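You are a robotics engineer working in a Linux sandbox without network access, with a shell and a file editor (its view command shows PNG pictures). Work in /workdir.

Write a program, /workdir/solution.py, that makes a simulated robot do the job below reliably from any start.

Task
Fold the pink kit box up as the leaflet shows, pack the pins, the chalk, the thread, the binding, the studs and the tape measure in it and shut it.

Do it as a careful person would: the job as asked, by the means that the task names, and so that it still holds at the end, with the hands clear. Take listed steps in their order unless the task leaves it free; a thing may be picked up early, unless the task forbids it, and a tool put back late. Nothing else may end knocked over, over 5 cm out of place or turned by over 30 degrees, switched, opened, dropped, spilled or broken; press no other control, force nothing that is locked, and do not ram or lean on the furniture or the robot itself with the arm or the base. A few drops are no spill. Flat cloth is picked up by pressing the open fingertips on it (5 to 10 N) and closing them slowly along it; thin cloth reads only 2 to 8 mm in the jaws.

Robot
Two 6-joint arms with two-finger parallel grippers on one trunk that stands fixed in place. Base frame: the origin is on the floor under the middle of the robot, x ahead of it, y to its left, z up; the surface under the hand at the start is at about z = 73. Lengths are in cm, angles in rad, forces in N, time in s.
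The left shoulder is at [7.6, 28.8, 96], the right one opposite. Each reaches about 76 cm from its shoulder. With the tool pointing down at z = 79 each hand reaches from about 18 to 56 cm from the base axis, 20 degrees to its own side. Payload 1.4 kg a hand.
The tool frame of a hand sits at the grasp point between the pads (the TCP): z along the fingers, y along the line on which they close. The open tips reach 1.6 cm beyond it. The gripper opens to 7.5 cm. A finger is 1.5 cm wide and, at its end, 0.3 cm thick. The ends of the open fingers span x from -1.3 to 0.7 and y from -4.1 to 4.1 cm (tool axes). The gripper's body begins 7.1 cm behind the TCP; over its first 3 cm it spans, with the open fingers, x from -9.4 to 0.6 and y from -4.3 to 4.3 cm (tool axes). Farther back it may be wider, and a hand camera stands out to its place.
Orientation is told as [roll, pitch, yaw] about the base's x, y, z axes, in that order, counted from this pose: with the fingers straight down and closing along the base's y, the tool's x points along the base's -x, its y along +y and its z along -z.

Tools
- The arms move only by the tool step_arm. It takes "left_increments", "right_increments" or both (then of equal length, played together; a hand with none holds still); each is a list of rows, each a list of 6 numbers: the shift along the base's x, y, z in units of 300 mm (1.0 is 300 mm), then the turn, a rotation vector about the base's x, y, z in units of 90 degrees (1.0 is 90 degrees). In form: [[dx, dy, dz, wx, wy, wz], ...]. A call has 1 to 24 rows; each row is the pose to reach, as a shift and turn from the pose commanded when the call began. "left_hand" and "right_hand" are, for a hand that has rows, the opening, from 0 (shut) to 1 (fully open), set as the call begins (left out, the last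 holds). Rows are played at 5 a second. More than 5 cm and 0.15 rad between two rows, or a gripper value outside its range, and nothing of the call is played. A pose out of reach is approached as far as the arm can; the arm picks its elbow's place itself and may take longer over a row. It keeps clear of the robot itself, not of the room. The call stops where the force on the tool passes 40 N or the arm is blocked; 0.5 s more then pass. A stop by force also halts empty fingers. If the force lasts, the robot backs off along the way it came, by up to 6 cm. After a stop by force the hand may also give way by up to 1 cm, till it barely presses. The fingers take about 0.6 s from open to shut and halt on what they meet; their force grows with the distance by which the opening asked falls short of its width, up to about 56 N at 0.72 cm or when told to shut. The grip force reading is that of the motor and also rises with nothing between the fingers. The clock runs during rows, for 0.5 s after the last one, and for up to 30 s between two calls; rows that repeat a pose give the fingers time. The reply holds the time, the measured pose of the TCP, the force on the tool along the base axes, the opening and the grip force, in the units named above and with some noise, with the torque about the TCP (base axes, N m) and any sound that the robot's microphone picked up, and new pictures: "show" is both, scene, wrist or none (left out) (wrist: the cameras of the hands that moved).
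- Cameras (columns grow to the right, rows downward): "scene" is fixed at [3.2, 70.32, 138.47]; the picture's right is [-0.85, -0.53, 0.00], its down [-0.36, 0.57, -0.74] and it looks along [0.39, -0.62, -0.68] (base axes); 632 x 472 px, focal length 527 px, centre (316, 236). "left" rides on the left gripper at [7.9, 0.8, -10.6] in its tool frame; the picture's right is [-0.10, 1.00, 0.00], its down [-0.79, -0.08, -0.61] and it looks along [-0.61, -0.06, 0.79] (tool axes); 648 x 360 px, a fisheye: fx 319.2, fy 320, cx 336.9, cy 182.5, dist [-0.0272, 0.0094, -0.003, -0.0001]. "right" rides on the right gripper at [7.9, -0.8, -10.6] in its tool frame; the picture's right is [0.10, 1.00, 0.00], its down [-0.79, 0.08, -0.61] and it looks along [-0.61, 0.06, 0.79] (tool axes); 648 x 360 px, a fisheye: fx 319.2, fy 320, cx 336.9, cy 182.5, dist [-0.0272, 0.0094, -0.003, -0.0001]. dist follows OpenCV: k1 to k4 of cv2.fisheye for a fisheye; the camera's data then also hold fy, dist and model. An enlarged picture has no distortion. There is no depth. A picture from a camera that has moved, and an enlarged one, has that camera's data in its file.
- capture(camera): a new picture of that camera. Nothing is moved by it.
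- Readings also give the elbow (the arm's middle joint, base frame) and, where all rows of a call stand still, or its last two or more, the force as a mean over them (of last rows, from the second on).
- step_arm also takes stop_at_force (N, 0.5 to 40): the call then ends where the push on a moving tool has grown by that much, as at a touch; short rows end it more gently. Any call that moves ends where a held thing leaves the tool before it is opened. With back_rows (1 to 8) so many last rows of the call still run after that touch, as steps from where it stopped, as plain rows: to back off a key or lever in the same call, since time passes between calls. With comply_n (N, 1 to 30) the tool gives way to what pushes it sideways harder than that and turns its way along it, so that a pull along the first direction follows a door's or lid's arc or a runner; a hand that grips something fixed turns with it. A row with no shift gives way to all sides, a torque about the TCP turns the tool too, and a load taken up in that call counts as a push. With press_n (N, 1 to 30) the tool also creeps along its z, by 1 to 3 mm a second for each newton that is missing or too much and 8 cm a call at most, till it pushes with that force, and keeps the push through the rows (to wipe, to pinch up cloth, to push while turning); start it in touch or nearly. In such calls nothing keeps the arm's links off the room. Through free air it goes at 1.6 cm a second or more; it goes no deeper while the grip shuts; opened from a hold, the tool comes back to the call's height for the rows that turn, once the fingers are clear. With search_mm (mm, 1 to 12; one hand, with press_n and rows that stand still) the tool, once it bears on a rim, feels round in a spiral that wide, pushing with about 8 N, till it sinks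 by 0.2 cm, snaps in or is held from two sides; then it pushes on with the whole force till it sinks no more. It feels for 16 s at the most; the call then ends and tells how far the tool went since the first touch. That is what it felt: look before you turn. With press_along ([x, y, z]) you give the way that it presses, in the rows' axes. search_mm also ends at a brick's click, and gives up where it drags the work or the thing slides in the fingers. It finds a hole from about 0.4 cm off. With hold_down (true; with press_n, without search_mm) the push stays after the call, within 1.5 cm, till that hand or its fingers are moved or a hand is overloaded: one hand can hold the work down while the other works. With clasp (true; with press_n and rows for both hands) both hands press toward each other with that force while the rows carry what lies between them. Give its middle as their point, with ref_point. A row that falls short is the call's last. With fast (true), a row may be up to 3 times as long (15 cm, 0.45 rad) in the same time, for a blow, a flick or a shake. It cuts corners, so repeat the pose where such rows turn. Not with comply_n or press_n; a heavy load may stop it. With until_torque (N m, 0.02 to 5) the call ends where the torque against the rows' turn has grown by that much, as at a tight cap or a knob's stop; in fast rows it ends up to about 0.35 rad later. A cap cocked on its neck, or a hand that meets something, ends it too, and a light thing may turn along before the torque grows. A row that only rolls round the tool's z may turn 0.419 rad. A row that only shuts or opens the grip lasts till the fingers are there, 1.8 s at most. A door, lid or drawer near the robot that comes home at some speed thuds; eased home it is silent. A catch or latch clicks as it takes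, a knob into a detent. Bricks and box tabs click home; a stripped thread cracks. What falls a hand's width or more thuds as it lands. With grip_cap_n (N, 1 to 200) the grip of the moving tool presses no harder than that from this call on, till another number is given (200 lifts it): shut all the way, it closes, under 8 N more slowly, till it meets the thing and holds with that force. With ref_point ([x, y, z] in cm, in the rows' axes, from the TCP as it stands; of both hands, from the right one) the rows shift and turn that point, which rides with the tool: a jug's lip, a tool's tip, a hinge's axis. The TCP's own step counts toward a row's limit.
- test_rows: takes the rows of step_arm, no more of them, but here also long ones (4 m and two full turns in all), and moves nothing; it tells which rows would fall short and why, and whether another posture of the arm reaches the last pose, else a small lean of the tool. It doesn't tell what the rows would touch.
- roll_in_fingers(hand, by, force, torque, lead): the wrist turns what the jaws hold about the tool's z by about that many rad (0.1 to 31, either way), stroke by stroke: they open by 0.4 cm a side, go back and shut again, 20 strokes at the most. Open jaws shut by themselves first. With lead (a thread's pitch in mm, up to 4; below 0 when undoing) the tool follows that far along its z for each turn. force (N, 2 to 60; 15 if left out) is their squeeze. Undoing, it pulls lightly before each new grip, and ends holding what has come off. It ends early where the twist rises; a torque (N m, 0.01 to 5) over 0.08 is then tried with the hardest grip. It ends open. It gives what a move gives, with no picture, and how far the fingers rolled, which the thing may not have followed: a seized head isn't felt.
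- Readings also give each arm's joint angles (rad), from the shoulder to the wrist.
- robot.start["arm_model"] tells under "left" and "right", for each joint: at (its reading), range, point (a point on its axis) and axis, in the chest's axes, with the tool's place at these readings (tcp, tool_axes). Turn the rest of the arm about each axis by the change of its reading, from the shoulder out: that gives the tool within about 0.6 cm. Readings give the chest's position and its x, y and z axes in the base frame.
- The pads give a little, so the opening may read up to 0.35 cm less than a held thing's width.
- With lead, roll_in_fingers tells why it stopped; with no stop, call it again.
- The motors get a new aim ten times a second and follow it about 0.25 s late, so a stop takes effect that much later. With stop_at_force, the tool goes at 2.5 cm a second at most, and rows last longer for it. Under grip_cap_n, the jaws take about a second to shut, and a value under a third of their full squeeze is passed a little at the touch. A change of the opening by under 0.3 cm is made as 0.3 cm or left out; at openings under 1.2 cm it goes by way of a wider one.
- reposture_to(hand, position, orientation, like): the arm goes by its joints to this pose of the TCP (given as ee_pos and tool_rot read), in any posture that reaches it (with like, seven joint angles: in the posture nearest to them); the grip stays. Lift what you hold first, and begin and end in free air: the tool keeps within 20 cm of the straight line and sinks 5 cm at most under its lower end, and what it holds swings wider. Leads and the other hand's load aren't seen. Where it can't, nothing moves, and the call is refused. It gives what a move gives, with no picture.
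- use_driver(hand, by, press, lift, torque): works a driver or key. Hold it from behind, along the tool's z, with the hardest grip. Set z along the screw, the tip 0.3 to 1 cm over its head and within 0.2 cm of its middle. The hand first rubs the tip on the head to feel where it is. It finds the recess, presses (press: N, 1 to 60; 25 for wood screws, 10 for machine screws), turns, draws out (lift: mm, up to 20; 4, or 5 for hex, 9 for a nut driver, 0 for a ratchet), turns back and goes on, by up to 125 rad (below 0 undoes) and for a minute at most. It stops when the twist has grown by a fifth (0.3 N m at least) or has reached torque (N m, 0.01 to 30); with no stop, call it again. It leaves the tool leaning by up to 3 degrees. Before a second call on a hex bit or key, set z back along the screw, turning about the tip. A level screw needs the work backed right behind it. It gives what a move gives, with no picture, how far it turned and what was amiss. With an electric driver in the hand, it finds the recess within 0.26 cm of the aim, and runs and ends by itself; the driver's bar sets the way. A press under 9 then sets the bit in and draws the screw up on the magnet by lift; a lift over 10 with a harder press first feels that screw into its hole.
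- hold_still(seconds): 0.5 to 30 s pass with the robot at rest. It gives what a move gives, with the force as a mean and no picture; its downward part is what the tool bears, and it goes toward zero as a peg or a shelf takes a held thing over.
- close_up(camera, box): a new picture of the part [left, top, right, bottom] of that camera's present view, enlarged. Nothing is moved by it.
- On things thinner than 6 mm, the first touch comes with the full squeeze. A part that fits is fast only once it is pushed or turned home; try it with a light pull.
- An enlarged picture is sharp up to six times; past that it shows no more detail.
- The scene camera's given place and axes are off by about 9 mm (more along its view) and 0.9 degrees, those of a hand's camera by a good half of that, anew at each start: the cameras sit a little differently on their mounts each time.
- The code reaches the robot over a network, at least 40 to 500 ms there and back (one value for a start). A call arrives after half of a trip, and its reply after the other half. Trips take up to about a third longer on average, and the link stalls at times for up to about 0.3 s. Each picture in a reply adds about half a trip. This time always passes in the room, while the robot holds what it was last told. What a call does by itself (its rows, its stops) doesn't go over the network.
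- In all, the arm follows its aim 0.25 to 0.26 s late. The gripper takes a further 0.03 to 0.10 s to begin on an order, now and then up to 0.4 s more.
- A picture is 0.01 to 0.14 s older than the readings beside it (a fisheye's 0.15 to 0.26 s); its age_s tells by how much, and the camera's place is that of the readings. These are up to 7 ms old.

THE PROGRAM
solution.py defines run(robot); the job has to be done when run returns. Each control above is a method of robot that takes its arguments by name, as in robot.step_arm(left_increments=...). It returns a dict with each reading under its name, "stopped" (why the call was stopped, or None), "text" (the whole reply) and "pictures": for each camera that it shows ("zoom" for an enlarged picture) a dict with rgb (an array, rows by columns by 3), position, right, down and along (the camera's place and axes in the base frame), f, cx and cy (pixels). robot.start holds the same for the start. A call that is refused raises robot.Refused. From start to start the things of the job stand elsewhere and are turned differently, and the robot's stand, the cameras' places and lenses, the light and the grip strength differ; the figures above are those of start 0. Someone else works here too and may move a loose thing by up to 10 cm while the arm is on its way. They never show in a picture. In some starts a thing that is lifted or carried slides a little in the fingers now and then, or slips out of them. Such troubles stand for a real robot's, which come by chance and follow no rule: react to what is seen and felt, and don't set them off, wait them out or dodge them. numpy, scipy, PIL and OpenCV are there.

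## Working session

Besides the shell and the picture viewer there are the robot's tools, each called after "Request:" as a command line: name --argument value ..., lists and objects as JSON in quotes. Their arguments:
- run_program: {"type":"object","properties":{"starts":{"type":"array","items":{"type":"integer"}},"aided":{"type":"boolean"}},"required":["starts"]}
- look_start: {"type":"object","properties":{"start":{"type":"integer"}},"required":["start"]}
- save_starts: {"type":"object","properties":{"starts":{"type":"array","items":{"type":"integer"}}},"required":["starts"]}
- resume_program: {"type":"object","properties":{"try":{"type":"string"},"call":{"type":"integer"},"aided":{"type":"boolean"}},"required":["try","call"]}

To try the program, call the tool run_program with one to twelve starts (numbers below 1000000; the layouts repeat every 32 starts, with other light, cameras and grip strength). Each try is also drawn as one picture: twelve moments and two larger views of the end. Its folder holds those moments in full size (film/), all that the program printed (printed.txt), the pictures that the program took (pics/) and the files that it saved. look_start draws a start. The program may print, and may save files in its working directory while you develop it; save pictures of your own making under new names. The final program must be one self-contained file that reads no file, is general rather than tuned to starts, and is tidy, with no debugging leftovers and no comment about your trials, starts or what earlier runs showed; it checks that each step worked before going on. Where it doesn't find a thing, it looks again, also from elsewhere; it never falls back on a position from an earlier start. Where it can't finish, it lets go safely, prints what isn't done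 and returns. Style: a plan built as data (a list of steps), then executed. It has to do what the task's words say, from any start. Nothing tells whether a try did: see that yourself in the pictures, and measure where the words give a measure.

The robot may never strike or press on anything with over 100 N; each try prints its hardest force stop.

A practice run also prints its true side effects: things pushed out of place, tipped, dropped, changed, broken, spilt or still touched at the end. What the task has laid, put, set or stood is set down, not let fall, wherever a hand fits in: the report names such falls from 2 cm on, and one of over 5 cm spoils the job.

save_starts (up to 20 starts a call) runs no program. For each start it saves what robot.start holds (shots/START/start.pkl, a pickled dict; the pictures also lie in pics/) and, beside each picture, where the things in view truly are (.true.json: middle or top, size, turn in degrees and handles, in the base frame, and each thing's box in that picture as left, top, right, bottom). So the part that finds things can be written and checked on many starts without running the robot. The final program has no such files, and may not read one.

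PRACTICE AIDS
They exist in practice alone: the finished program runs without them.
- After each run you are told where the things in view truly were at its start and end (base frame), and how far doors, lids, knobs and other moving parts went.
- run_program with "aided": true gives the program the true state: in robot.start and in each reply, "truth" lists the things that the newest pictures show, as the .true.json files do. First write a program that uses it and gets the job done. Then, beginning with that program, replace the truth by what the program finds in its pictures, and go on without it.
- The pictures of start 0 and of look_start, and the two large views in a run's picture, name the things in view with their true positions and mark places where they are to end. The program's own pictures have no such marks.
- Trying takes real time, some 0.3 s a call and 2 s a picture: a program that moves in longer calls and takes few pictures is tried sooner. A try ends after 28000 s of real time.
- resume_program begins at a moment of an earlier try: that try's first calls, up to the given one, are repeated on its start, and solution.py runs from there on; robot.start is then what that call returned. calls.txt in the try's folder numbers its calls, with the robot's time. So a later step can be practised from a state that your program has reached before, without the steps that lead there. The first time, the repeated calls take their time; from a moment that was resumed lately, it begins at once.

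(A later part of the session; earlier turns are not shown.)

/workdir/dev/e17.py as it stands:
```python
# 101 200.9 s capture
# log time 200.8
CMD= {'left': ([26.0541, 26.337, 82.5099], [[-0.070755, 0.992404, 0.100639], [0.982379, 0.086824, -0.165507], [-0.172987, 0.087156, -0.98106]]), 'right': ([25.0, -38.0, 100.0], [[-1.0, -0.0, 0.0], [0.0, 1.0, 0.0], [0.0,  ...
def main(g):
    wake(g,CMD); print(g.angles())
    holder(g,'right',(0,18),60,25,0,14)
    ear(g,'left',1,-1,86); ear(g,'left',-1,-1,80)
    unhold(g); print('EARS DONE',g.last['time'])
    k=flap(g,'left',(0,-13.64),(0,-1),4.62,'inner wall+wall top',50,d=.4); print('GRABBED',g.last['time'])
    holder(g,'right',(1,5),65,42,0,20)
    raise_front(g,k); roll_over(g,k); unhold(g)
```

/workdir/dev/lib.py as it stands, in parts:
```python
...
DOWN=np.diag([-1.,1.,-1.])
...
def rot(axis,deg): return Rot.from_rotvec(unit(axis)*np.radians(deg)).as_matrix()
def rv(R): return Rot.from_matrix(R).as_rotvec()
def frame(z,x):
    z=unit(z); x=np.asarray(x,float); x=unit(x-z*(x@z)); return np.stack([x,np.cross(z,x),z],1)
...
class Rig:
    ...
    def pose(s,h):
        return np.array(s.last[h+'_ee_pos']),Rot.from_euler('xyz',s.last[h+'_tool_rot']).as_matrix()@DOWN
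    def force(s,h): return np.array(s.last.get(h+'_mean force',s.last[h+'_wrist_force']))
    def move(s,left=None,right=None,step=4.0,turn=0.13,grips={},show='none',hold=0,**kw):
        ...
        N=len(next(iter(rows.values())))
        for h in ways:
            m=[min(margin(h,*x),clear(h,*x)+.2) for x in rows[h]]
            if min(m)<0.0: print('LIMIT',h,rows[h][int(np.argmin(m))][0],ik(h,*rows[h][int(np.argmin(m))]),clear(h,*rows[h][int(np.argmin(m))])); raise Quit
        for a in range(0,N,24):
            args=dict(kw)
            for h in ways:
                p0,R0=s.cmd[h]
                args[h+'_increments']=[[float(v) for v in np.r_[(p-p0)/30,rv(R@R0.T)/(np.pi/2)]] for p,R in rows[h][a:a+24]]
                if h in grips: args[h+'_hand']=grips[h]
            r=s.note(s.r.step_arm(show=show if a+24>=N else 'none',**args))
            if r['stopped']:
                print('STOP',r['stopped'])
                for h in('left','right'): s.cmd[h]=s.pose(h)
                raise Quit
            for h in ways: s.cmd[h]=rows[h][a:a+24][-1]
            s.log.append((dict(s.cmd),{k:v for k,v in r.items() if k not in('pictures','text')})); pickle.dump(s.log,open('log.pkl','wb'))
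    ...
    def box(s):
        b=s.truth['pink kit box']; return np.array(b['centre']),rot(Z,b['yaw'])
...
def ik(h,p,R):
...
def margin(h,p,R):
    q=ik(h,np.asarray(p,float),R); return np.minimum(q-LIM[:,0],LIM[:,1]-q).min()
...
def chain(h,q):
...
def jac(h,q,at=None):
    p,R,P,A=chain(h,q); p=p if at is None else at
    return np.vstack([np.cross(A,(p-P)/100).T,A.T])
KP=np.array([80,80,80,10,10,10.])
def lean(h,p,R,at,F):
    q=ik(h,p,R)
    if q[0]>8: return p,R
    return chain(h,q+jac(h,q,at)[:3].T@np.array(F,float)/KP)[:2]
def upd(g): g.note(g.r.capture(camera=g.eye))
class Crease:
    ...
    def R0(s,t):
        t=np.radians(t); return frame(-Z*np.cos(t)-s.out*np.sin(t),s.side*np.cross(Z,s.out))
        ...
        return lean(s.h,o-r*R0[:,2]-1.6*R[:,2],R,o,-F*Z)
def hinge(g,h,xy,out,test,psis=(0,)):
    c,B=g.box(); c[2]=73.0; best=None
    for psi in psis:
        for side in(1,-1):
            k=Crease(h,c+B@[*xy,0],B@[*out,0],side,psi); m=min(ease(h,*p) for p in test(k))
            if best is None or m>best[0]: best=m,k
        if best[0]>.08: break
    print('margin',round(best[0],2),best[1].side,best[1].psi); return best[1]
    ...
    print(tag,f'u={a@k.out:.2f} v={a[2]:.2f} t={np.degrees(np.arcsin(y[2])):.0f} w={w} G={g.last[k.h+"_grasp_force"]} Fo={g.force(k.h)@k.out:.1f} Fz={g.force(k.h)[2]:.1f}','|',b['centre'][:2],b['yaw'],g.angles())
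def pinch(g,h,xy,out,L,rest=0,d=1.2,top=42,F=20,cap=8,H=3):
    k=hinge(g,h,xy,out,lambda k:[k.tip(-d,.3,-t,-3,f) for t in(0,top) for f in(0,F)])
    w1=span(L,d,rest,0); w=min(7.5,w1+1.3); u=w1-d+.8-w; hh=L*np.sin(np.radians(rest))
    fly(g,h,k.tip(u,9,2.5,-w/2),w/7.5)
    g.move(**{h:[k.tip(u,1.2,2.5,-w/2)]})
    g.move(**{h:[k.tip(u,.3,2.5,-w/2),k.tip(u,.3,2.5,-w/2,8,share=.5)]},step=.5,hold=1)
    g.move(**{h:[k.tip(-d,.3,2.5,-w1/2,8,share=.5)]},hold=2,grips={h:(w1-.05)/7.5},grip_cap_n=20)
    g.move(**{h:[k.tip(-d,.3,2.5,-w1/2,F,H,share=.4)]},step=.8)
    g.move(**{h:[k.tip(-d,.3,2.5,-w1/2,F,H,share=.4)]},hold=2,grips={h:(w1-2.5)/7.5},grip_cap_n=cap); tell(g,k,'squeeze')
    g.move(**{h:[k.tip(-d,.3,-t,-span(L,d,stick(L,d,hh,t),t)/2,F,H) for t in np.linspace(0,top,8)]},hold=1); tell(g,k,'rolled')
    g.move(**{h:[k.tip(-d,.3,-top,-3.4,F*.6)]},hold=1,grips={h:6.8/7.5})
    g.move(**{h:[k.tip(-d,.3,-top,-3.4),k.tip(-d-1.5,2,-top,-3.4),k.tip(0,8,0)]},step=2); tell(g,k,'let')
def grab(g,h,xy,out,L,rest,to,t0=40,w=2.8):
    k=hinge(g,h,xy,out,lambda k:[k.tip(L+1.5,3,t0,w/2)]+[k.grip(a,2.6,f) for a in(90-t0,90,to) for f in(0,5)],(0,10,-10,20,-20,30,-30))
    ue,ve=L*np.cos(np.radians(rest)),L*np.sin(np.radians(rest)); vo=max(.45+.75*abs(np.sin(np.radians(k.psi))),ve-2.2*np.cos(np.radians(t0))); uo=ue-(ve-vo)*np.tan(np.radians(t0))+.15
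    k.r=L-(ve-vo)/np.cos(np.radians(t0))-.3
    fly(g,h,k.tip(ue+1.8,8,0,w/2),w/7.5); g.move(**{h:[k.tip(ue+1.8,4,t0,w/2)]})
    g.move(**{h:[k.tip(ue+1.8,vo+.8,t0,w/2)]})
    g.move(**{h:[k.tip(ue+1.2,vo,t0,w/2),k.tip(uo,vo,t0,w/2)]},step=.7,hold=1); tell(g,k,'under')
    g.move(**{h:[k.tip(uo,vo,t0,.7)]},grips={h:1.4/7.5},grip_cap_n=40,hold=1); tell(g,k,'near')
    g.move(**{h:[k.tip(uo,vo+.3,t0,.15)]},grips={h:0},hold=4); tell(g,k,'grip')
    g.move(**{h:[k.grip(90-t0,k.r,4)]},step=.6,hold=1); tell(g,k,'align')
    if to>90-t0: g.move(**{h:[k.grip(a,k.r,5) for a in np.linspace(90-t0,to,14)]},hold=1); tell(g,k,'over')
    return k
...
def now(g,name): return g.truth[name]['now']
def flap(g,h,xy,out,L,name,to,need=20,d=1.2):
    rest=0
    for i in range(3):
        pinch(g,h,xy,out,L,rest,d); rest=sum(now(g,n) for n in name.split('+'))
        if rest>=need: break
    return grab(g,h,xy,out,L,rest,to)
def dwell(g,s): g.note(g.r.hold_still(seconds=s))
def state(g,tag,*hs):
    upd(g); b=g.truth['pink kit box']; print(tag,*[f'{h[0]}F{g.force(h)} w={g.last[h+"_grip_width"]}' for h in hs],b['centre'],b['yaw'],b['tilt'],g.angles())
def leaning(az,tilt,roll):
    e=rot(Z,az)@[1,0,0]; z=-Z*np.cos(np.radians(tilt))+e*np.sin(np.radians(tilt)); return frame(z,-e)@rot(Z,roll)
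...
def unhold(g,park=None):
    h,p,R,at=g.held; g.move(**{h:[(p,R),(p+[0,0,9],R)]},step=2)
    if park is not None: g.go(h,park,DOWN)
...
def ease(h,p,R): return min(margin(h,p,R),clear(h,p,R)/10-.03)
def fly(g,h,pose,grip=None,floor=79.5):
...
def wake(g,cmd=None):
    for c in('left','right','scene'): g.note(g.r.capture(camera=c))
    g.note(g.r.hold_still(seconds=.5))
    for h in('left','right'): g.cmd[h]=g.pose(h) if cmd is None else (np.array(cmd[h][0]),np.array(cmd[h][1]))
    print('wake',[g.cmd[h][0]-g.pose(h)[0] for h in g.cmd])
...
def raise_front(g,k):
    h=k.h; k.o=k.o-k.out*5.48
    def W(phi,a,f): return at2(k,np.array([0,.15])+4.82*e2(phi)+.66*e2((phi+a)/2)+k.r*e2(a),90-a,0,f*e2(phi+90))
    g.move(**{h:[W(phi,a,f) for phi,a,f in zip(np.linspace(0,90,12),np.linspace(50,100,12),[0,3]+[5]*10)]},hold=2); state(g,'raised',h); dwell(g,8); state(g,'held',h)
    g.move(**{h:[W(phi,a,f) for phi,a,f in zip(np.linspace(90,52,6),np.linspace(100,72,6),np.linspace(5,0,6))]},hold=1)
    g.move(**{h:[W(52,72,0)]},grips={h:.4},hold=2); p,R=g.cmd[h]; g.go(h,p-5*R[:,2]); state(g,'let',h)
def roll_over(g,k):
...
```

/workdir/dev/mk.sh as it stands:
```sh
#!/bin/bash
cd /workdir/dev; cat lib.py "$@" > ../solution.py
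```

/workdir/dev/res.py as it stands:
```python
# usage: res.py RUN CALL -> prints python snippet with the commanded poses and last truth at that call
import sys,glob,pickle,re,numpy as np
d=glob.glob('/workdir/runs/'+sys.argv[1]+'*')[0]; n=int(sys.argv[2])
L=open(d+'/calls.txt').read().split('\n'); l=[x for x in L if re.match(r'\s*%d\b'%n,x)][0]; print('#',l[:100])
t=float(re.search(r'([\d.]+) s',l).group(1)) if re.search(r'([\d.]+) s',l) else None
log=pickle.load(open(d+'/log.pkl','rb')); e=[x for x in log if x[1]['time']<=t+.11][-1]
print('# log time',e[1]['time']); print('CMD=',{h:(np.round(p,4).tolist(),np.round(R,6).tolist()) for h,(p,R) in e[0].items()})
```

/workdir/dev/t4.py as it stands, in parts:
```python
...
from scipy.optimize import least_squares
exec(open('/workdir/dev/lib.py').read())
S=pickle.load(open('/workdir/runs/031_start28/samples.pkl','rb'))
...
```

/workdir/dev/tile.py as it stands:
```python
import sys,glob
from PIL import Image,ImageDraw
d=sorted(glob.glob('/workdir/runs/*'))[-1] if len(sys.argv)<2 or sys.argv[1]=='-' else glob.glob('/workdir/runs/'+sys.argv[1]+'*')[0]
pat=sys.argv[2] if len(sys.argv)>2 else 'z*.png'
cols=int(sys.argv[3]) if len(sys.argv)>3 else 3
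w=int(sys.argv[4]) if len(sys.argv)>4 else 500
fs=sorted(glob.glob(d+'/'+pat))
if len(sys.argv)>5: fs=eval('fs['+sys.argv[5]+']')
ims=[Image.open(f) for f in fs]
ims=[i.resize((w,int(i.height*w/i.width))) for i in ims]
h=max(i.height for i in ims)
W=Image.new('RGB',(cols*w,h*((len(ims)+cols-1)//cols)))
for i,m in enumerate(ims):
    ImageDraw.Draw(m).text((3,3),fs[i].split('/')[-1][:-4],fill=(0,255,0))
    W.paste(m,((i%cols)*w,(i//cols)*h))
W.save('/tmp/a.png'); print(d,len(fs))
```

View /tmp/a.png

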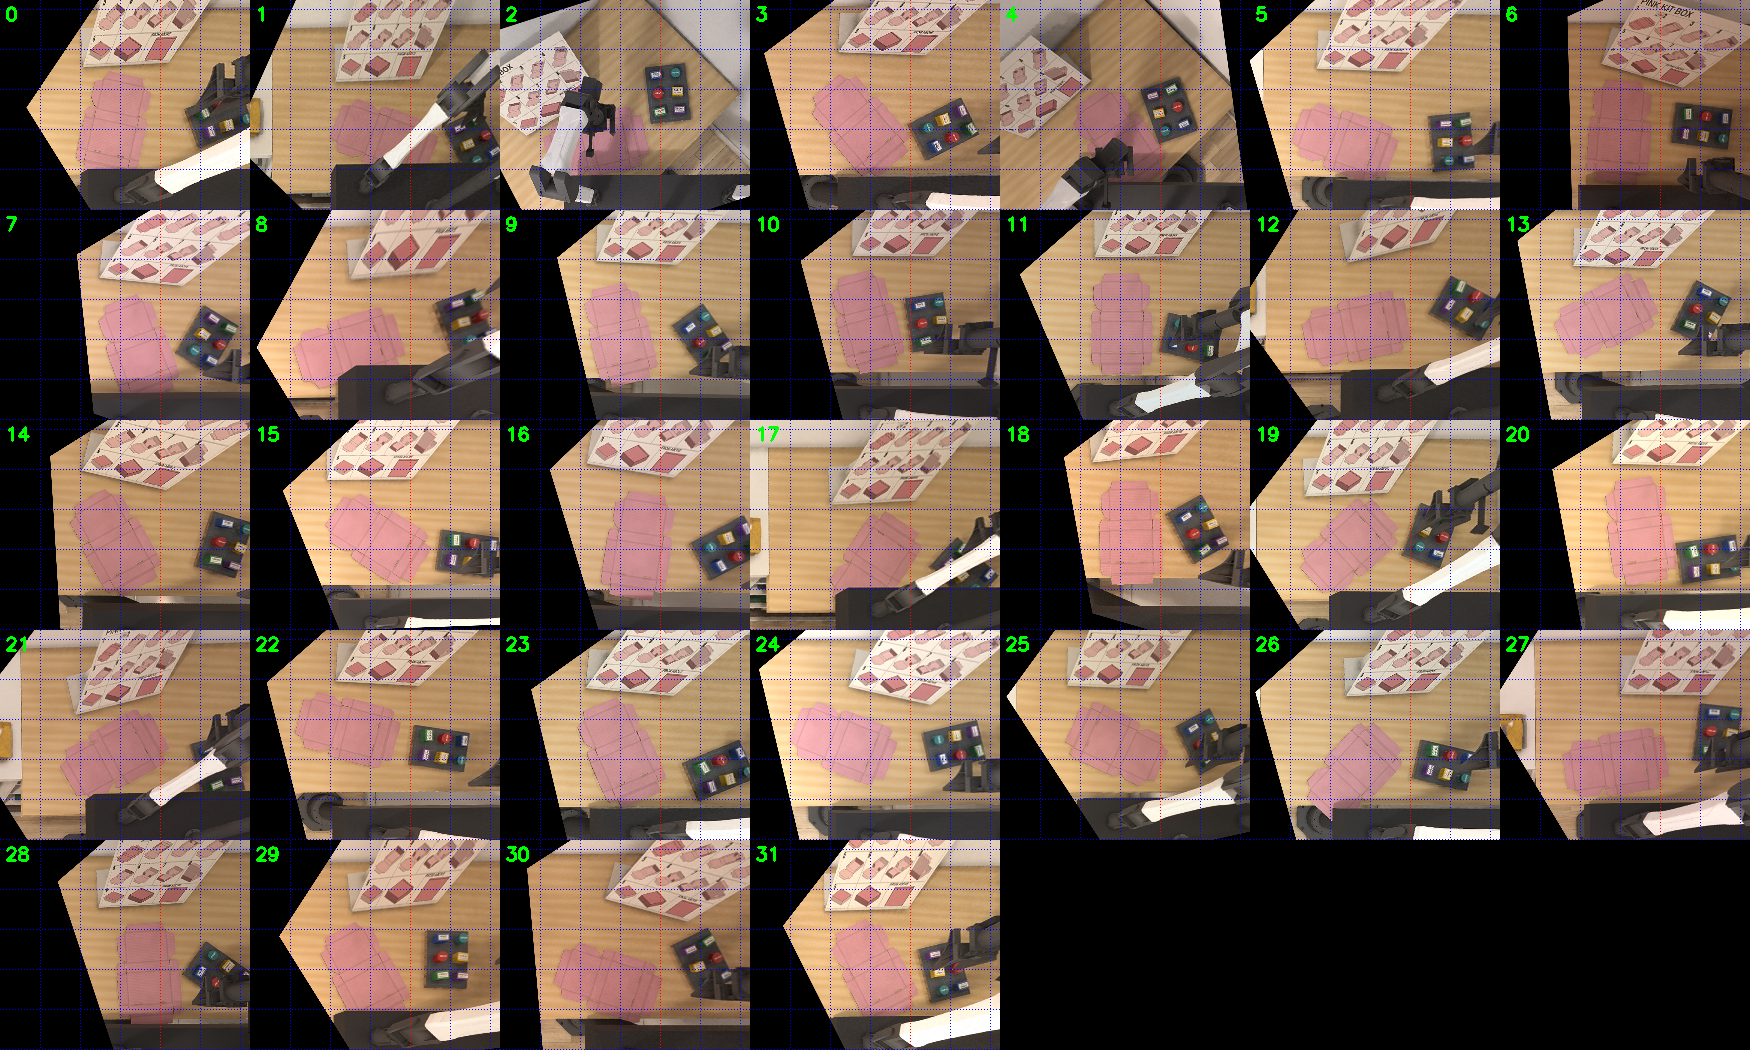

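```bash
cd /workdir; cat >> dev/lib.py <<'E'
# ---- box model
PANELS={'floor':(None,None,None,(-10.65,10.65,-8.16,8.16)),
 'front wall':('floor',(0,-8.16),(0,-1),(-10.8,10.8,-12.98,-8.16)),
 'wall top':('front wall',(0,-12.98),(0,-1),(-10.3,10.3,-13.64,-12.98)),
 'inner wall':('wall top',(0,-13.64),(0,-1),(-10.2,10.2,-18.26,-13.64)),
 'back wall':('floor',(0,8.16),(0,1),(-10.68,10.68,8.16,12.98)),
 'lid':('back wall',(0,12.98),(0,1),(-10.2,10.2,12.98,28.22)),
 'lid flap':('lid',(0,28.22),(0,1),(-9.4,9.4,28.22,32.14))}
for _s,_n in((-1,'left'),(1,'right')):
    PANELS[_n+' side']=('floor',(_s*10.65,0),(_s,0),(*sorted((_s*10.65,_s*15.47)),-7.85,7.85))
    PANELS[_n+' front ear']=(_n+' side',(_s*13,-7.82),(0,-1),(*sorted((_s*10.93,_s*15.29)),-13.8,-7.82))
    PANELS[_n+' back ear']=(_n+' side',(_s*13,7.82),(0,1),(*sorted((_s*10.93,_s*15.29)),7.82,13.33))
    PANELS[_n+' lid wing']=('lid',(_s*10.2,20.5),(_s,0),(*sorted((_s*10.2,_s*14.22)),14.5,27.5))
def placed(ang,c=(0,0,73.15),B=np.eye(3)):
    T={}
    for n,(par,o,out,_) in PANELS.items():
        if par is None: T[n]=B,np.array(c,float); continue
        R,t=T[par]; H=rot(np.cross([*out,0],Z),ang.get(n,0)); o=np.array([*o,0.]); T[n]=R@H,t+R@(o-H@o)
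    return T
def gap(P,T,skip=()):
    best=np.full(P.shape[:-1],99.)
    for n,(R,t) in T.items():
        if n in skip: continue
        x0,x1,y0,y1=PANELS[n][3]; q=np.abs((P-t)@R-[(x0+x1)/2,(y0+y1)/2,0])-[(x1-x0)/2,(y1-y0)/2,.15]
        best=np.minimum(best,np.linalg.norm(np.maximum(q,0),axis=-1))
    return best
def hull(h,w,above=2.5):
    P=[]
    for u in(1,2,3,4,5,5.8,6.65,7.8):
        if u<above: continue
        x=np.interp(u,(0,1.05,3.25,5.2,6.2,6.65),(-.65,-1.35,-3.35,-5.35,-7.35,-9.4))
        P+=[(a,s*(w/2+y),1.6-u,0) for a in np.linspace(x,.6,int((.6-x)/1.6)+2) for s in(1,-1) for y in(0,.25+.344*min(u,6.7))]
    P+=[(a,b,1.6-u,0) for a in np.linspace(-9.4,.6,7) for b in np.linspace(-4.4,4.4,5) for u in(8.4,10.3)]
    P+=[(-4.4,0,1.6-u,3) for u in(13,16,19,22)]+[(a,.4 if h=='left' else -.4,-12.2,.7) for a in(0,1.5,3,4.5,6)]+[(8.3,.8 if h=='left' else -.8,-12,2)]
    return np.array(P)
def room(h,pose,w,T,skip=(),above=2.5):
    H=hull(h,w,above); P=pose[0]+H[:,:3]@pose[1].T
    return (np.minimum(gap(P,T,skip),P[:,2]-73)-H[:,3]).min()
def model(g,**over):
    c,B=g.box(); c[2]=73.15; a={n:g.truth[n]['now'] for n in PANELS if n in g.truth and 'now' in g.truth[n]}; a.update({k.replace('_',' '):v for k,v in over.items()})
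    return placed(a,c,B)
def apart(a,b):
    def S(h,pose,w):
        H=hull(h,w); q=ik(h,*pose); J=chain(h,q)[2]
        L=np.r_[np.linspace(J[2],J[3],7),np.linspace(J[3],J[4],3)]
        return np.r_[pose[0]+H[::2,:3]@pose[1].T,L],np.r_[H[::2,3],np.full(len(L),4.)]
    (P,r),(Q,s)=S(*a),S(*b); return (np.linalg.norm(P[:,None]-Q,axis=-1)-r[:,None]-s).min()
def hold_at(g,h,xy,F=15,others=(),w=0):
    c,B=g.box(); c[2]=73.3; at=c+B@[*xy,0]; T=model(g); opts=[]; o='left' if h=='right' else 'right'
    for az in range(0,360,15):
        for tilt in(15,25,35,45):
            for roll in range(-180,180,30):
                R=leaning(az,tilt,roll); p=at-1.6*R[:,2]; m=min(ease(h,p,R),ease(h,p+9*Z,R))
                if m>.1: opts.append((m,az,tilt,roll,p,R))
    best=None
    for m,az,tilt,roll,p,R in opts:
        sc=min(m*5,1.5)
        if best and sc<=best[0]: continue
        sc=min(sc,room(h,(p,R),w,T)*1.3)
        if best and sc<=best[0]: continue
        sc=min([sc]+[apart((h,(p,R),w),(o,x,4))/4 for x in others])-tilt/300
        if best is None or sc>best[0]: best=sc,az,tilt,roll,p,R
    print('holder',np.round(best[:4],2)); p,R=best[4:]
    fly(g,h,(p+9*Z,R),w/7.5,82); g.move(**{h:[(p+1.4*Z,R)]})
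    g.move(**{h:[(p+.2*Z,R),lean(h,p,R,at,[0,0,-F])]},step=.6,hold=1); g.held=h,p,R,at
def ear(g,h,sx,sy,side,to=155,r=4.3,depth=2.2,wait=15):
    c,B=g.box(); c[2]=73.15; a=np.radians(side)
    up=B@[sx*np.cos(a),0,np.sin(a)]; inn=B@[-sx*np.sin(a),0,np.cos(a)]; fw=B@[0,sy,0]; o=c+B@[sx*10.65,sy*7.82,0]
    def P(psi,s,z=0):
        d=fw*np.cos(np.radians(psi))+inn*np.sin(np.radians(psi)); return o+d*r+up*(4.64-depth+1.6+z),frame(-up,s*d)
    m,s=max((min(ease(h,*P(x,s)) for x in(0,35,70,105,to)),s) for s in(1,-1)); print('margin',round(m,2),'side',s)
    if s>0: to=min(to,148); r=4.7
    fly(g,h,P(0,s,5),.4); g.move(**{h:[P(0,s)]},step=1.5)
    g.move(**{h:[P(0,s)]},grips={h:0},grip_cap_n=25,hold=4); state(g,'grip',h)
    g.move(**{h:[P(x,s) for x in np.linspace(0,to,20)]},hold=1); dwell(g,wait); state(g,'over',h)
    g.move(**{h:[P(x,s) for x in np.linspace(to,.58*to,9)]},hold=1)
    g.move(**{h:[P(.58*to,s)]},grips={h:.3},hold=2); g.move(**{h:[P(.58*to,s,6)]}); state(g,'clear',h)
E
python3 - <<'E'
s=open('/workdir/dev/lib.py').read()
# offset along the crease, toward the camera side
s=s.replace("def hinge(g,h,xy,out,test,psis=(0,)):","def hinge(g,h,xy,out,test,psis=(0,),off=0):")
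s=s.replace("k=Crease(h,c+B@[*xy,0],B@[*out,0],side,psi);","k=Crease(h,c+B@[*xy,0]+off*side*np.cross(Z,B@[*out,0]),B@[*out,0],side,psi);")
s=s.replace("top=42,F=20,cap=8,H=3):","top=42,F=20,cap=8,H=3,off=0):").replace("for t in(0,top) for f in(0,F)])","for t in(0,top) for f in(0,F)],off=off)")
s=s.replace("def grab(g,h,xy,out,L,rest,to,t0=40,w=2.8):","def grab(g,h,xy,out,L,rest,to,t0=40,w=2.8,off=0):").replace("(0,10,-10,20,-20,30,-30))","(0,10,-10,20,-20,30,-30),off)")
s=s.replace("need=20,d=1.2):","need=20,d=1.2,off=0):").replace("pinch(g,h,xy,out,L,rest,d);","pinch(g,h,xy,out,L,rest,d,off=off);").replace("return grab(g,h,xy,out,L,rest,to)","return grab(g,h,xy,out,L,rest,to,off=off*.6)")
open('/workdir/dev/lib.py','w').write(s)
E
(python3 dev/res.py 027 101; cat <<'E'
def main(g):
    wake(g,CMD); g.truth['left side']=dict(now=80)
    hold_at(g,'right',(0,13),16,[(np.array([29,31,77.]),DOWN),(np.array([46,32,77.]),DOWN)])
    ear(g,'left',1,-1,86); ear(g,'left',-1,-1,80)
    unhold(g); print('EARS DONE',g.last['time'])
    k=flap(g,'left',(0,-13.64),(0,-1),4.62,'inner wall+wall top',50,d=.4,off=3.6); print('GRABBED',g.last['time'])
    o=k.o-k.out*5.48; hold_at(g,'right',(0,4.5),18,[(o+[0,0,8],k.R0(-10)),(o-k.out*1.7+[0,0,3],k.R0(0))]); print('HELD',g.last['time'])
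    raise_front(g,k); roll_over(g,k); unhold(g)
E
) > dev/e17.py; dev/mk.sh e17.py
cat > dev/dry.py <<'E'
# kinematic dry run of solution.py: dry.py RUN CALL  (truth frozen at that moment)
import sys,glob,pickle,re,time,os,numpy as np
ns={}; exec(open('/workdir/solution.py').read(),ns); Rot=ns['Rot']; DOWN=ns['DOWN']; os.chdir('/tmp')
d=glob.glob('/workdir/runs/'+sys.argv[1]+'*')[0]; n=int(sys.argv[2])
l=[x for x in open(d+'/calls.txt') if re.match(r'\s*%d\b'%n,x)][0]; t=float(re.search(r'([\d.]+) s',l).group(1))
log=pickle.load(open(d+'/log.pkl','rb')); e=[x for x in log if x[1]['time']<=t+.11][-1]
class Fake:
    Refused=Exception
    def __init__(s): s.cmd={h:e[0][h] for h in('left','right')}; s.start=s.rep(); s.start['truth']=list(e[2].values()) if len(e)>2 else eval(sys.argv[3])
    def rep(s):
        r=dict(e[1]); r.update(text='',stopped=None,pictures={c:dict(rgb=np.zeros((9,9,3),'u1'),position=np.zeros(3),right=np.ones(3),down=np.ones(3),along=np.ones(3),f=1,cx=1,cy=1) for c in('scene','zoom')})
        for h,(p,R) in s.cmd.items(): r[h+'_ee_pos']=p; r[h+'_tool_rot']=Rot.from_matrix(R@DOWN).as_euler('xyz')
        return r
    def step_arm(s,**k):
        for h in s.cmd:
            if h+'_increments' in k: v=np.array(k[h+'_increments'][-1]); p,R=s.cmd[h]; s.cmd[h]=p+30*v[:3],Rot.from_rotvec(v[3:]*np.pi/2).as_matrix()@R
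        return s.rep()
    def __getattr__(s,n): return lambda **k:s.rep()
t0=time.time(); ns['run'](Fake()); print('cpu',round(time.time()-t0,1))
E
sed -i 's/s.log.append((dict(s.cmd),{k:v for k,v in r.items() if k not in(.pictures.,.text.)}))/s.log.append((dict(s.cmd),{k:v for k,v in r.items() if k not in("pictures","text")},dict(s.truth)))/' dev/lib.py; dev/mk.sh e17.py
python3 dev/dry.py 027 101 "[dict(name='pink kit box',centre=[37.7,26.7,73.1],yaw=-175,tilt=0),dict(name='right side',now=86),dict(name='left front ear',now=86),dict(name='right front ear',now=86),dict(name='inner wall',now=25),dict(name='wall top',now=0)]" | cut -c1-60 | grep -v "^squeeze\|^rolled\|^let\|^near\|^under\|^grip\|^over\|^clear"
```

```text
wake [array([-0., -0., -0.]), array([0., 0., 0.])]
holder [ 1.45  0.   15.   30.  ]
margin 0.2 side -1
margin 0.44 side 1
EARS DONE 200.8
margin 0.57 1 0
margin 0.57 1 0
margin 0.57 1 0
margin 0.32 1 0
align u=2.95 v=3.38 t=-37 w=3.02 G=0.1 Fo=-0.3 Fz=-2.8 | [37
GRABBED 200.8
holder [  1.42  75.    25.   120.  ]
HELD 200.8
raised lF[-0.8 -0.4 -2.8] w=3.02 [37.7, 26.7, 73.2] -175.0 0
held lF[-0.8 -0.4 -2.8] w=3.02 [37.7, 26.7, 73.2] -175.0 0 r
push lF[-0.8 -0.4 -2.8] w=3.02 [37.7, 26.7, 73.2] -175.0 0 r
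b45 u=-3.39 v=7.64 t=-4 w=3.02 G=0.1 Fo=-0.3 Fz=-2.8 | [37.7
b90 u=-2.75 v=4.88 t=1 w=3.02 G=0.1 Fo=-0.3 Fz=-2.8 | [37.7,
down u=-3.16 v=1.40 t=0 w=3.02 G=0.1 Fo=-0.3 Fz=-2.8 | [37.7
close u=-2.71 v=1.40 t=0 w=3.02 G=0.1 Fo=-0.3 Fz=-2.8 | [37.
None []
close u=-2.21 v=1.40 t=0 w=3.02 G=0.1 Fo=-0.3 Fz=-2.8 | [37.
None []
close u=-1.91 v=1.40 t=0 w=3.02 G=0.1 Fo=-0.3 Fz=-2.8 | [37.
None []
shut u=-1.81 v=1.40 t=0 w=3.02 G=0.1 Fo=-0.3 Fz=-2.8 | [37.7
[]
done u=-1.81 v=8.40 t=0 w=3.02 G=0.1 Fo=-0.3 Fz=-2.8 | [37.7
cpu 1.8
```

Request:
resume_program --try "027_start28" --call 101 --aided true

```text
start 28: the program ran to its end; ended at 358 s after 71 calls; force stops 0; side effects: kit box is still touched; kit box inner is still touched; picture: runs/037_start28/film.png
truly, at the start (base frame, cm): pink kit box middle [32.7, 8.0, 73.1], turned -87.0 degrees; pins middle [40.3, -15.1, 74.8], turned -32.0 degrees; pink kit box inside top [32.9, 8.1, 73.3], turned -87.0 degrees; chalk middle [42.8, -28.0, 74.7], turned -42.0 degrees; thread middle [29.7, -29.7, 74.8], turned -28.0 degrees; binding middle [37.5, -35.3, 74.8], turned -39.0 degrees; studs middle [48.1, -20.7, 74.8], turned -36.0 degrees; tape measure middle [35.2, -22.5, 74.8], turned -36.0 degrees; pink kit box front wall middle [22.2, 7.4, 73.1], turned to -0.0 degrees (shut 90.0, open 0.0); pink kit box right front ear middle [22.8, -5.6, 73.1], turned to -0.0 degrees (shut 90.0, open 0.0); small work board middle [38.9, -25.2, 73.4], turned -36.0 degrees; pink kit box right side middle [33.5, -5.0, 73.1], turned to 0.0 degrees (shut 90.0, open 0.0); pink kit box wall top middle [19.4, 7.3, 73.1], turned to -0.0 degrees (shut 90.0, open 0.0); pink kit box inner wall middle [16.7, 7.1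, 73.1], turned to -0.0 degrees (shut 90.0, open 0.0); pink kit box back wall middle [43.3, 8.7, 73.1], turned to -0.0 degrees (shut 90.0, open 0.0); pink kit box right back ear middle [44.0, -4.4, 73.1], turned to 0.0 degrees (shut 90.0, open 0.0)
truly, at the end (base frame, cm): pink kit box middle [39.3, 25.2, 73.1], turned -170.0 degrees; pins middle [40.3, -15.1, 74.8], turned -32.0 degrees; pink kit box inside top [39.3, 25.0, 73.3], turned -170.0 degrees; chalk middle [42.8, -28.0, 74.7], turned -42.0 degrees; thread middle [29.7, -29.7, 74.8], turned -28.0 degrees; binding middle [37.5, -35.3, 74.8], turned -39.0 degrees; studs middle [48.1, -20.7, 74.8], turned -36.0 degrees; tape measure middle [35.2, -22.5, 74.8], turned -36.0 degrees; pink kit box inner wall middle [36.8, 40.3, 75.1], turned to 36.7 degrees (shut 90.0, open 0.0); pink kit box wall top middle [37.1, 38.3, 73.4], turned to 6.7 degrees (shut 90.0, open 0.0); pink kit box back wall middle [41.1, 14.7, 73.1], turned to -0.0 degrees (shut 90.0, open 0.0); pink kit box front wall middle [37.6, 35.6, 73.2], turned to 1.8 degrees (shut 90.0, open 0.0); pink kit box right front ear middle [30.2, 31.6, 75.7], turned to 90.0 degrees (shut 90.0, open 0.0); pink kit box right side middle [28.7, 23.4, 75.6], turned to 86.2 degrees (shut 90.0, open 0.0); pink kit box right back ear middle [30.0, 13.0, 75.5], turned to -7.8 degrees (shut 90.0, open 0.0); pink kit box left side middle [50.0, 27.0, 75.6], turned to 85.7 degrees (shut 90.0, open 0.0)
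truly, parts that move: pink kit box front wall turns from 90 (shut) to 0 (open) degrees: -0 at the start, -0.2 to 1.8 on the way, 1.8 at the end; pink kit box right front ear turns from 90 (shut) to 0 (open) degrees: -0 at the start, -7.8 to 154.1 on the way, 90 at the end; pink kit box right side turns from 90 (shut) to 0 (open) degrees: 0 at the start, 0 to 87.5 on the way, 86.2 at the end; pink kit box wall top turns from 90 (shut) to 0 (open) degrees: -0 at the start, -0.6 to 7 on the way, 6.7 at the end; pink kit box inner wall turns from 90 (shut) to 0 (open) degrees: -0 at the start, -0 to 47.2 on the way, 36.7 at the end; pink kit box back wall turns from 90 (shut) to 0 (open) degrees: -0 at the start, -4.2 to 0.1 on the way, -0 at the end; pink kit box right back ear turns from 90 (shut) to 0 (open) degrees: 0 at the start, -8 to 0 on the way, -7.8 at the end; pink kit box right lid wing turns from 90 (shut) to 0 (open) degrees: 0 at the start, 0 to 0.1 on the way, 0.1 at the end
wake [array([ 0.17, -0.35, -0.  ]), array([0.04, 0.34, 0.11])]
holder [ 1.45  0.   15.   30.  ]
margin 0.2 side -1
grip lF[-0.95  0.04  0.68] w=0.24 [37.7, 26.7, 73.1] -175.0 0 rs=86 rbe=-8 fw=1 ls=80 lbe=-6
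over lF[0.96 0.27 4.53] w=0.24 [37.7, 26.7, 73.2] -175.0 0 rs=88 rfe=154 rbe=-8 fw=1 bw=-1 ls=80 l=1 lbe=-6
clear lF[ 0.   0.6 -2.9] w=2.24 [37.7, 26.7, 73.2] -175.0 0 rs=86 rfe=90 rbe=-8 fw=1 bw=-1 ls=80 l=1 lbe=-6
margin 0.44 side 1
grip lF[0.93 0.2  0.48] w=0.24 [37.7, 26.7, 73.2] -175.0 0 rs=86 rfe=90 rbe=-8 fw=1 bw=-1 ls=80 l=1 lbe=-6
over lF[-0.17 -0.37 -0.86] w=0.24 [37.7, 26.7, 73.3] -175.0 1 rs=86 rfe=90 rbe=-8 fw=1 bw=-4 ls=78 l=3 lbe=-6 lfe=148
clear lF[-7.1 -0.5 -0.6] w=2.24 [37.7, 26.7, 73.2] -175.0 0 rs=86 rfe=90 rbe=-8 fw=1 bw=-1 ls=78 l=1 lbe=-6 lfe=86
EARS DONE 303.3
margin 0.57 1 0
squeeze u=0.87 v=0.02 t=-1 w=3.92 G=6.3 Fo=3.8 Fz=16.1 | [37.7, 26.6] -175.0 rs=86 rfe=90 rbe=-8 bw=-1 iw=1 ls=78 l=1 lbe=-6 lfe=86
rolled u=0.03 v=0.75 t=41 w=3.9 G=4.7 Fo=5.5 Fz=19.6 | [37.7, 26.6] -175.0 rs=86 rfe=90 rbe=-8 bw=-1 wt=6 iw=36 ls=78 l=1 lbe=-6 lfe=95
let u=-3.42 v=7.76 t=0 w=6.8 G=0.0 Fo=-2.5 Fz=-0.6 | [38.1, 26.4] -175.0 rs=86 rfe=90 rbe=-8 iw=13 ls=78 lbe=-6 lfe=103
margin 0.61 1 0
squeeze u=0.52 v=-0.03 t=-1 w=4.4 G=4.9 Fo=4.0 Fz=17.2 | [38.0, 26.6] -175.0 rs=86 rfe=90 rbe=-8 wt=-1 iw=13 ls=78 lbe=-6 lfe=88
rolled u=-0.63 v=0.48 t=40 w=4.21 G=8.1 Fo=4.7 Fz=22.5 | [38.6, 26.2] -172.0 rs=86 rfe=90 rbe=-8 wt=7 iw=47 ls=78 lbe=-6 lfe=93
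let u=-3.59 v=7.84 t=0 w=6.81 G=0.1 Fo=-0.6 Fz=-1.7 | [38.9, 26.0] -171.0 rs=86 rfe=90 rbe=-8 iw=20 ls=78 lbe=-6 lfe=88
margin 0.41 1 0
under u=1.47 v=2.07 t=-40 w=2.91 G=0.0 Fo=2.4 Fz=-1.3 | [38.9, 26.0] -171.0 rs=86 rfe=90 rbe=-8 iw=20 ls=78 lbe=-6 lfe=88
near u=2.45 v=1.39 t=-40 w=1.41 G=0.1 Fo=-2.0 Fz=1.3 | [39.1, 25.5] -171.0 rs=86 rfe=90 rbe=-8 iw=20 ls=78 lbe=-6 lfe=88
grip u=2.33 v=2.07 t=-43 w=0.22 G=46.4 Fo=-1.2 Fz=3.5 | [39.2, 25.3] -171.0 rs=86 rfe=90 rbe=-8 wt=6 iw=36 ls=78 lbe=-6 lfe=88
align u=2.00 v=2.21 t=-40 w=0.21 G=46.3 Fo=3.1 Fz=2.0 | [39.2, 25.3] -171.0 rs=86 rfe=90 rbe=-8 wt=7 iw=38 ls=78 lbe=-6 lfe=88
GRABBED 348.9
holder [ 1.42 45.   25.   90.  ]
STOP stopped in row 24 (right hand): the arm was blocked; the commanded pose is now the measured one
QUIT
```

```bash
cd /workdir; tail -5 runs/037*/calls.txt | cut -c1-250; python3 - <<'E'
exec(open('/workdir/dev/lib.py').read())
L=pickle.load(open('/workdir/runs/037_start28/log.pkl','rb'))
for c,r,_ in L[-3:]: print(r['time'],c['right'][0],ik('right',*c['right']),r['right_ee_pos'],r['right_joint angles'])
c=L[-1][0]['right']
at=np.array([39.2,25.3,73.3])+rot(Z,-171)@[0,4.5,0]; R=leaning(45,25,90); p=at-1.6*R[:,2]+9*Z; print(p,ik('right',p,R))
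E
python3 dev/tile.py - 'film/*' 2 640 -2:
```

```text
168 348.9 s step_arm
169 349.0 s capture
170 351.4 s step_arm
171 352.4 s step_arm
172 358.3 s step_arm
348.9 [38.42 13.75 83.85] [0.92 1.13 0.64 1.21 1.78 1.43] [38.34, 13.68, 83.65] [0.916, 1.134, 0.0, 0.644, 1.206, 1.773, 1.422]
351.4 [39.43 20.38 83.75] [0.93 1.04 0.92 0.75 1.63 1.7 ] [39.49, 20.06, 83.48] [0.927, 1.038, 0.0, 0.934, 0.747, 1.635, 1.698]
352.4 [39.43 20.38 76.15] [0.93 1.15 1.02 0.54 1.63 1.7 ] [39.77, 20.45, 76.53] [0.927, 1.148, 0.0, 1.007, 0.548, 1.635, 1.698]
[39.43 20.38 83.75] [0.93 1.04 0.92 0.75 1.63 1.7 ]
/workdir/runs/037_start28 2
```

View /tmp/a.png

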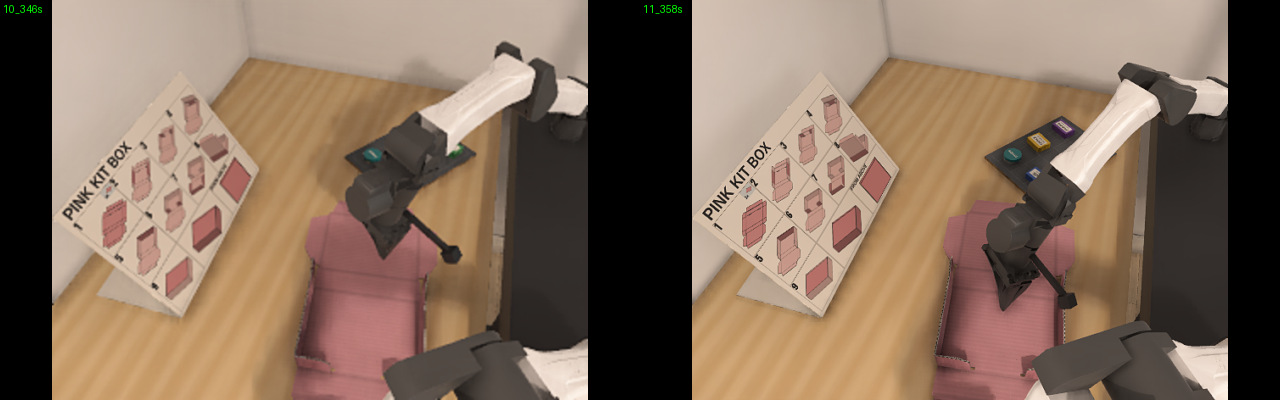

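```bash
cd /workdir; python3 - <<'E'
exec(open('/workdir/dev/lib.py').read())
at=np.array([39.2,25.3,73.3])+rot(Z,-171)@[0,4.5,0]
for a in((45,25,90),(45,25,0),(45,15,90),(60,25,30)):
    R=leaning(*a); p=at-1.6*R[:,2]; P,Q=lean('right',p,R,at,[0,0,-18]); print(a,P-p,np.degrees(rv(Q@R.T)),ik('right',P,Q)-ik('right',p,R),margin('right',p,R))
at=np.array([37.7,26.7,73.3])+rot(Z,-175)@[0,13,0]; R=leaning(0,15,30); p=at-1.6*R[:,2]; P,Q=lean('right',p,R,at,[0,0,-16]); print(P-p,ik('right',P,Q)-ik('right',p,R))
E
```

```text
(45, 25, 90) [ -6.02  -9.54 -10.6 ] [-21.22  11.62   1.19] [ 0.    0.13  0.08  0.2   0.05 -0.03] 0.3564389361251792
(45, 25, 0) [0. 0. 0.] [0. 0. 0.] [0. 0. 0. 0. 0. 0.] -8.257450149738611
(45, 15, 90) [0. 0. 0.] [0. 0. 0.] [0. 0. 0. 0. 0. 0.] -7.723430633264153
(60, 25, 30) [0. 0. 0.] [0. 0. 0.] [0. 0. 0. 0. 0. 0.] -7.799451623553461
[-3.46 -4.74 -6.64] [ 0.    0.11  0.06  0.06  0.01 -0.01]
```

```bash
cd /workdir
python3 - <<'E'
s=open('/workdir/dev/lib.py').read()
s=s.replace("""    return chain(h,q+jac(h,q,at)[:3].T@np.array(F,float)/KP)[:2]""","""    d=jac(h,q,at)[:3].T@np.array(F,float)/KP; off=np.linalg.norm(chain(h,q+d)[0]-p)
    return chain(h,q+d*min(1,8.3/max(off,1e-6)))[:2]""")
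open('/workdir/dev/lib.py','w').write(s)
s=open('/workdir/dev/res.py').read()
s+="if len(e)>2: print('TRUTH=',{k:{a:b for a,b in v.items() if a in('centre','yaw','tilt','now')} for k,v in e[2].items() if 'goal' not in k})\n"
open('/workdir/dev/res.py','w').write(s)
E
(python3 dev/res.py 037 169; cat <<'E'
def main(g):
    g.truth={**TRUTH,**g.truth}; wake(g,CMD)
    c,B=g.box(); c[2]=73; out=B@[0,-1,0]; k=Crease('left',c+B@[0,-13.64,0]+2.16*np.cross(Z,out),out,1,0)
    p,R=g.pose('left'); k.r=np.linalg.norm(p+1.6*R[:,2]-k.o); print('r',k.r)
    o=k.o-k.out*5.48; hold_at(g,'right',(0,4.5),18,[(o+[0,0,8],k.R0(-10)),(o-k.out*1.7+[0,0,3],k.R0(0))]); state(g,'HELD','right')
    raise_front(g,k); roll_over(g,k); unhold(g)
E
) > dev/e19.py; dev/mk.sh e19.py; python3 dev/dry.py 037 169 | tail -2 | cut -c1-80
```

```text
done u=-0.41 v=8.40 t=0 w=0.21 G=46.3 Fo=3.1 Fz=2.0 | [39.2, 25.3] -171.0 rs=86 
cpu 0.6
```

Request:
resume_program --try "037_start28" --call 169 --aided true

```text
start 28: the program ran to its end; ended at 399 s after 39 calls; force stops 0; side effects: kit box front is still touched; kit box roll is still touched; kit box inner is still touched; picture: runs/038_start28/film.png
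truly, at the start (base frame, cm): pink kit box middle [32.7, 8.0, 73.1], turned -87.0 degrees; pins middle [40.3, -15.1, 74.8], turned -32.0 degrees; pink kit box inside top [32.9, 8.1, 73.3], turned -87.0 degrees; chalk middle [42.8, -28.0, 74.7], turned -42.0 degrees; thread middle [29.7, -29.7, 74.8], turned -28.0 degrees; binding middle [37.5, -35.3, 74.8], turned -39.0 degrees; studs middle [48.1, -20.7, 74.8], turned -36.0 degrees; tape measure middle [35.2, -22.5, 74.8], turned -36.0 degrees; pink kit box front wall middle [22.2, 7.4, 73.1], turned to -0.0 degrees (shut 90.0, open 0.0); pink kit box right front ear middle [22.8, -5.6, 73.1], turned to -0.0 degrees (shut 90.0, open 0.0); small work board middle [38.9, -25.2, 73.4], turned -36.0 degrees; pink kit box right side middle [33.5, -5.0, 73.1], turned to 0.0 degrees (shut 90.0, open 0.0); pink kit box wall top middle [19.4, 7.3, 73.1], turned to -0.0 degrees (shut 90.0, open 0.0); pink kit box inner wall middle [16.7, 7.1, 73.1], turned to -0.0 degrees (shut 90.0, open 0.0); pink kit box back wall middle [43.3, 8.7, 73.1], turned to -0.0 degrees (shut 90.0, open 0.0); pink kit box right back ear middle [44.0, -4.4, 73.1], turned to 0.0 degrees (shut 90.0, open 0.0)
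truly, at the end (base frame, cm): pink kit box middle [38.4, 26.3, 77.0], turned -171.0 degrees; pins middle [40.3, -15.1, 74.8], turned -32.0 degrees; pink kit box inside top [38.4, 26.1, 77.1], turned -171.0 degrees; chalk middle [42.8, -28.0, 74.7], turned -42.0 degrees; thread middle [29.7, -29.7, 74.8], turned -28.0 degrees; binding middle [37.5, -35.3, 74.8], turned -39.0 degrees; studs middle [48.1, -20.7, 74.8], turned -36.0 degrees; tape measure middle [35.2, -22.5, 74.8], turned -36.0 degrees; pink kit box inner wall middle [37.5, 32.6, 82.8], turned to 122.9 degrees (shut 90.0, open 0.0); pink kit box front wall middle [37.1, 34.4, 80.8], turned to 76.3 degrees (shut 90.0, open 0.0); pink kit box wall top middle [37.2, 34.6, 83.5], turned to -3.9 degrees (shut 90.0, open 0.0); pink kit box right front ear middle [29.6, 32.3, 80.9], turned to 88.5 degrees (shut 90.0, open 0.0); pink kit box back wall middle [40.0, 16.0, 75.3], turned to 2.0 degrees (shut 90.0, open 0.0); pink kit box right side middle [27.9, 24.2, 79.6], turned to 88.7 degrees (shut 90.0, open 0.0); pink kit box left side middle [49.0, 27.6, 79.2], turned to 88.7 degrees (shut 90.0, open 0.0); pink kit box right back ear middle [29.3, 13.9, 77.8], turned to -6.1 degrees (shut 90.0, open 0.0)
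truly, parts that move: pink kit box front wall turns from 90 (shut) to 0 (open) degrees: -0 at the start, -0.2 to 90.5 on the way, 76.3 at the end; pink kit box right front ear turns from 90 (shut) to 0 (open) degrees: -0 at the start, -7.8 to 154.1 on the way, 88.5 at the end; pink kit box right side turns from 90 (shut) to 0 (open) degrees: 0 at the start, 0 to 88.7 on the way, 88.7 at the end; pink kit box wall top turns from 90 (shut) to 0 (open) degrees: -0 at the start, -4.8 to 14.2 on the way, -3.9 at the end; pink kit box inner wall turns from 90 (shut) to 0 (open) degrees: -0 at the start, -0 to 122.9 on the way, 122.9 at the end; pink kit box back wall turns from 90 (shut) to 0 (open) degrees: -0 at the start, -4.2 to 6.6 on the way, 2 at the end; pink kit box right back ear turns from 90 (shut) to 0 (open) degrees: 0 at the start, -8 to 0 on the way, -6.1 at the end; pink kit box right lid wing turns from 90 (shut) to 0 (open) degrees: 0 at the start, 0 to 0.1 on the way, 0.1 at the end
wake [array([ 0.14,  0.6 , -1.08]), array([0.09, 0.08, 0.21])]
r 3.5306764318035215
holder [  1.42  75.    25.   120.  ]
HELD rF[ 0.5  0.1 11.7] w=0.0 [39.2, 25.3, 73.1] -171.0 0 rs=86 rfe=90 rbe=-8 wt=7 iw=39 ls=86 lbe=-6 lfe=88
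raised lF[-3.34  4.91 -0.16] w=0.21 [39.5, 25.2, 73.1] -171.0 0 rs=86 rfe=90 rbe=-8 fw=90 wt=-2 iw=10 ls=86 lbe=-6 lfe=90
held lF[-1.76  4.55  0.02] w=0.21 [39.5, 25.1, 73.1] -171.0 0 rs=86 rfe=90 rbe=-8 fw=90 wt=-2 iw=10 ls=86 lbe=-6 lfe=90
let lF[-0.4 -1.7 -2.2] w=3.0 [39.4, 25.2, 73.1] -170.0 0 rs=86 rfe=90 rbe=-8 fw=51 wt=-2 iw=16 ls=86 lbe=-6 lfe=90
push lF[ 0.1  1.7 -1. ] w=4.29 [39.4, 25.2, 73.1] -170.0 0 rs=86 rfe=90 rbe=-8 fw=85 wt=2 iw=24 ls=86 lbe=-6 lfe=89
b45 u=-3.09 v=8.14 t=-2 w=4.28 G=0.0 Fo=3.0 Fz=3.1 | [39.4, 25.2] -170.0 rs=86 rfe=90 rbe=-8 fw=90 wt=10 iw=40 ls=86 lbe=-6 lfe=90
b90 u=-3.91 v=5.84 t=-1 w=4.32 G=0.4 Fo=-0.4 Fz=6.1 | [39.4, 25.2] -170.0 rs=86 rfe=90 rbe=-8 fw=90 wt=14 iw=71 ls=86 lbe=-6 lfe=90
down u=-3.80 v=2.15 t=0 w=4.29 G=1.9 Fo=0.4 Fz=4.0 | [39.4, 25.2] -170.0 rs=86 rfe=89 rbe=-8 fw=84 wt=7 iw=113 ls=86 lbe=-6 lfe=89
close u=-3.53 v=2.14 t=0 w=4.13 G=49.5 Fo=-1.2 Fz=4.1 | [39.4, 25.2] -170.0 rs=86 rfe=89 rbe=-8 fw=84 wt=-2 iw=121 ls=86 lbe=-6 lfe=89
None []
close u=-3.44 v=2.16 t=-0 w=4.12 G=49.2 Fo=-3.2 Fz=5.7 | [39.4, 25.2] -170.0 rs=86 rfe=89 rbe=-8 fw=84 wt=-2 iw=122 ls=86 lbe=-6 lfe=89
None []
close u=-3.40 v=2.19 t=-1 w=4.12 G=48.9 Fo=-4.0 Fz=5.8 | [39.4, 25.2] -170.0 rs=86 rfe=89 rbe=-8 fw=84 wt=-2 iw=122 ls=86 lbe=-6 lfe=89
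None []
shut u=-3.37 v=2.22 t=-1 w=4.12 G=49.2 Fo=-3.9 Fz=4.4 | [39.4, 25.2] -170.0 rs=86 rfe=89 rbe=-8 fw=83 wt=-2 iw=122 ls=86 lbe=-6 lfe=89
[]
done u=-2.64 v=6.60 t=1 w=4.2 G=50.0 Fo=-2.8 Fz=-11.5 | [39.1, 26.7] -170.0 rs=87 rfe=88 rbe=-6 fw=77 bw=7 wt=-5 iw=121 ls=87 lbe=-6 lfe=88
```

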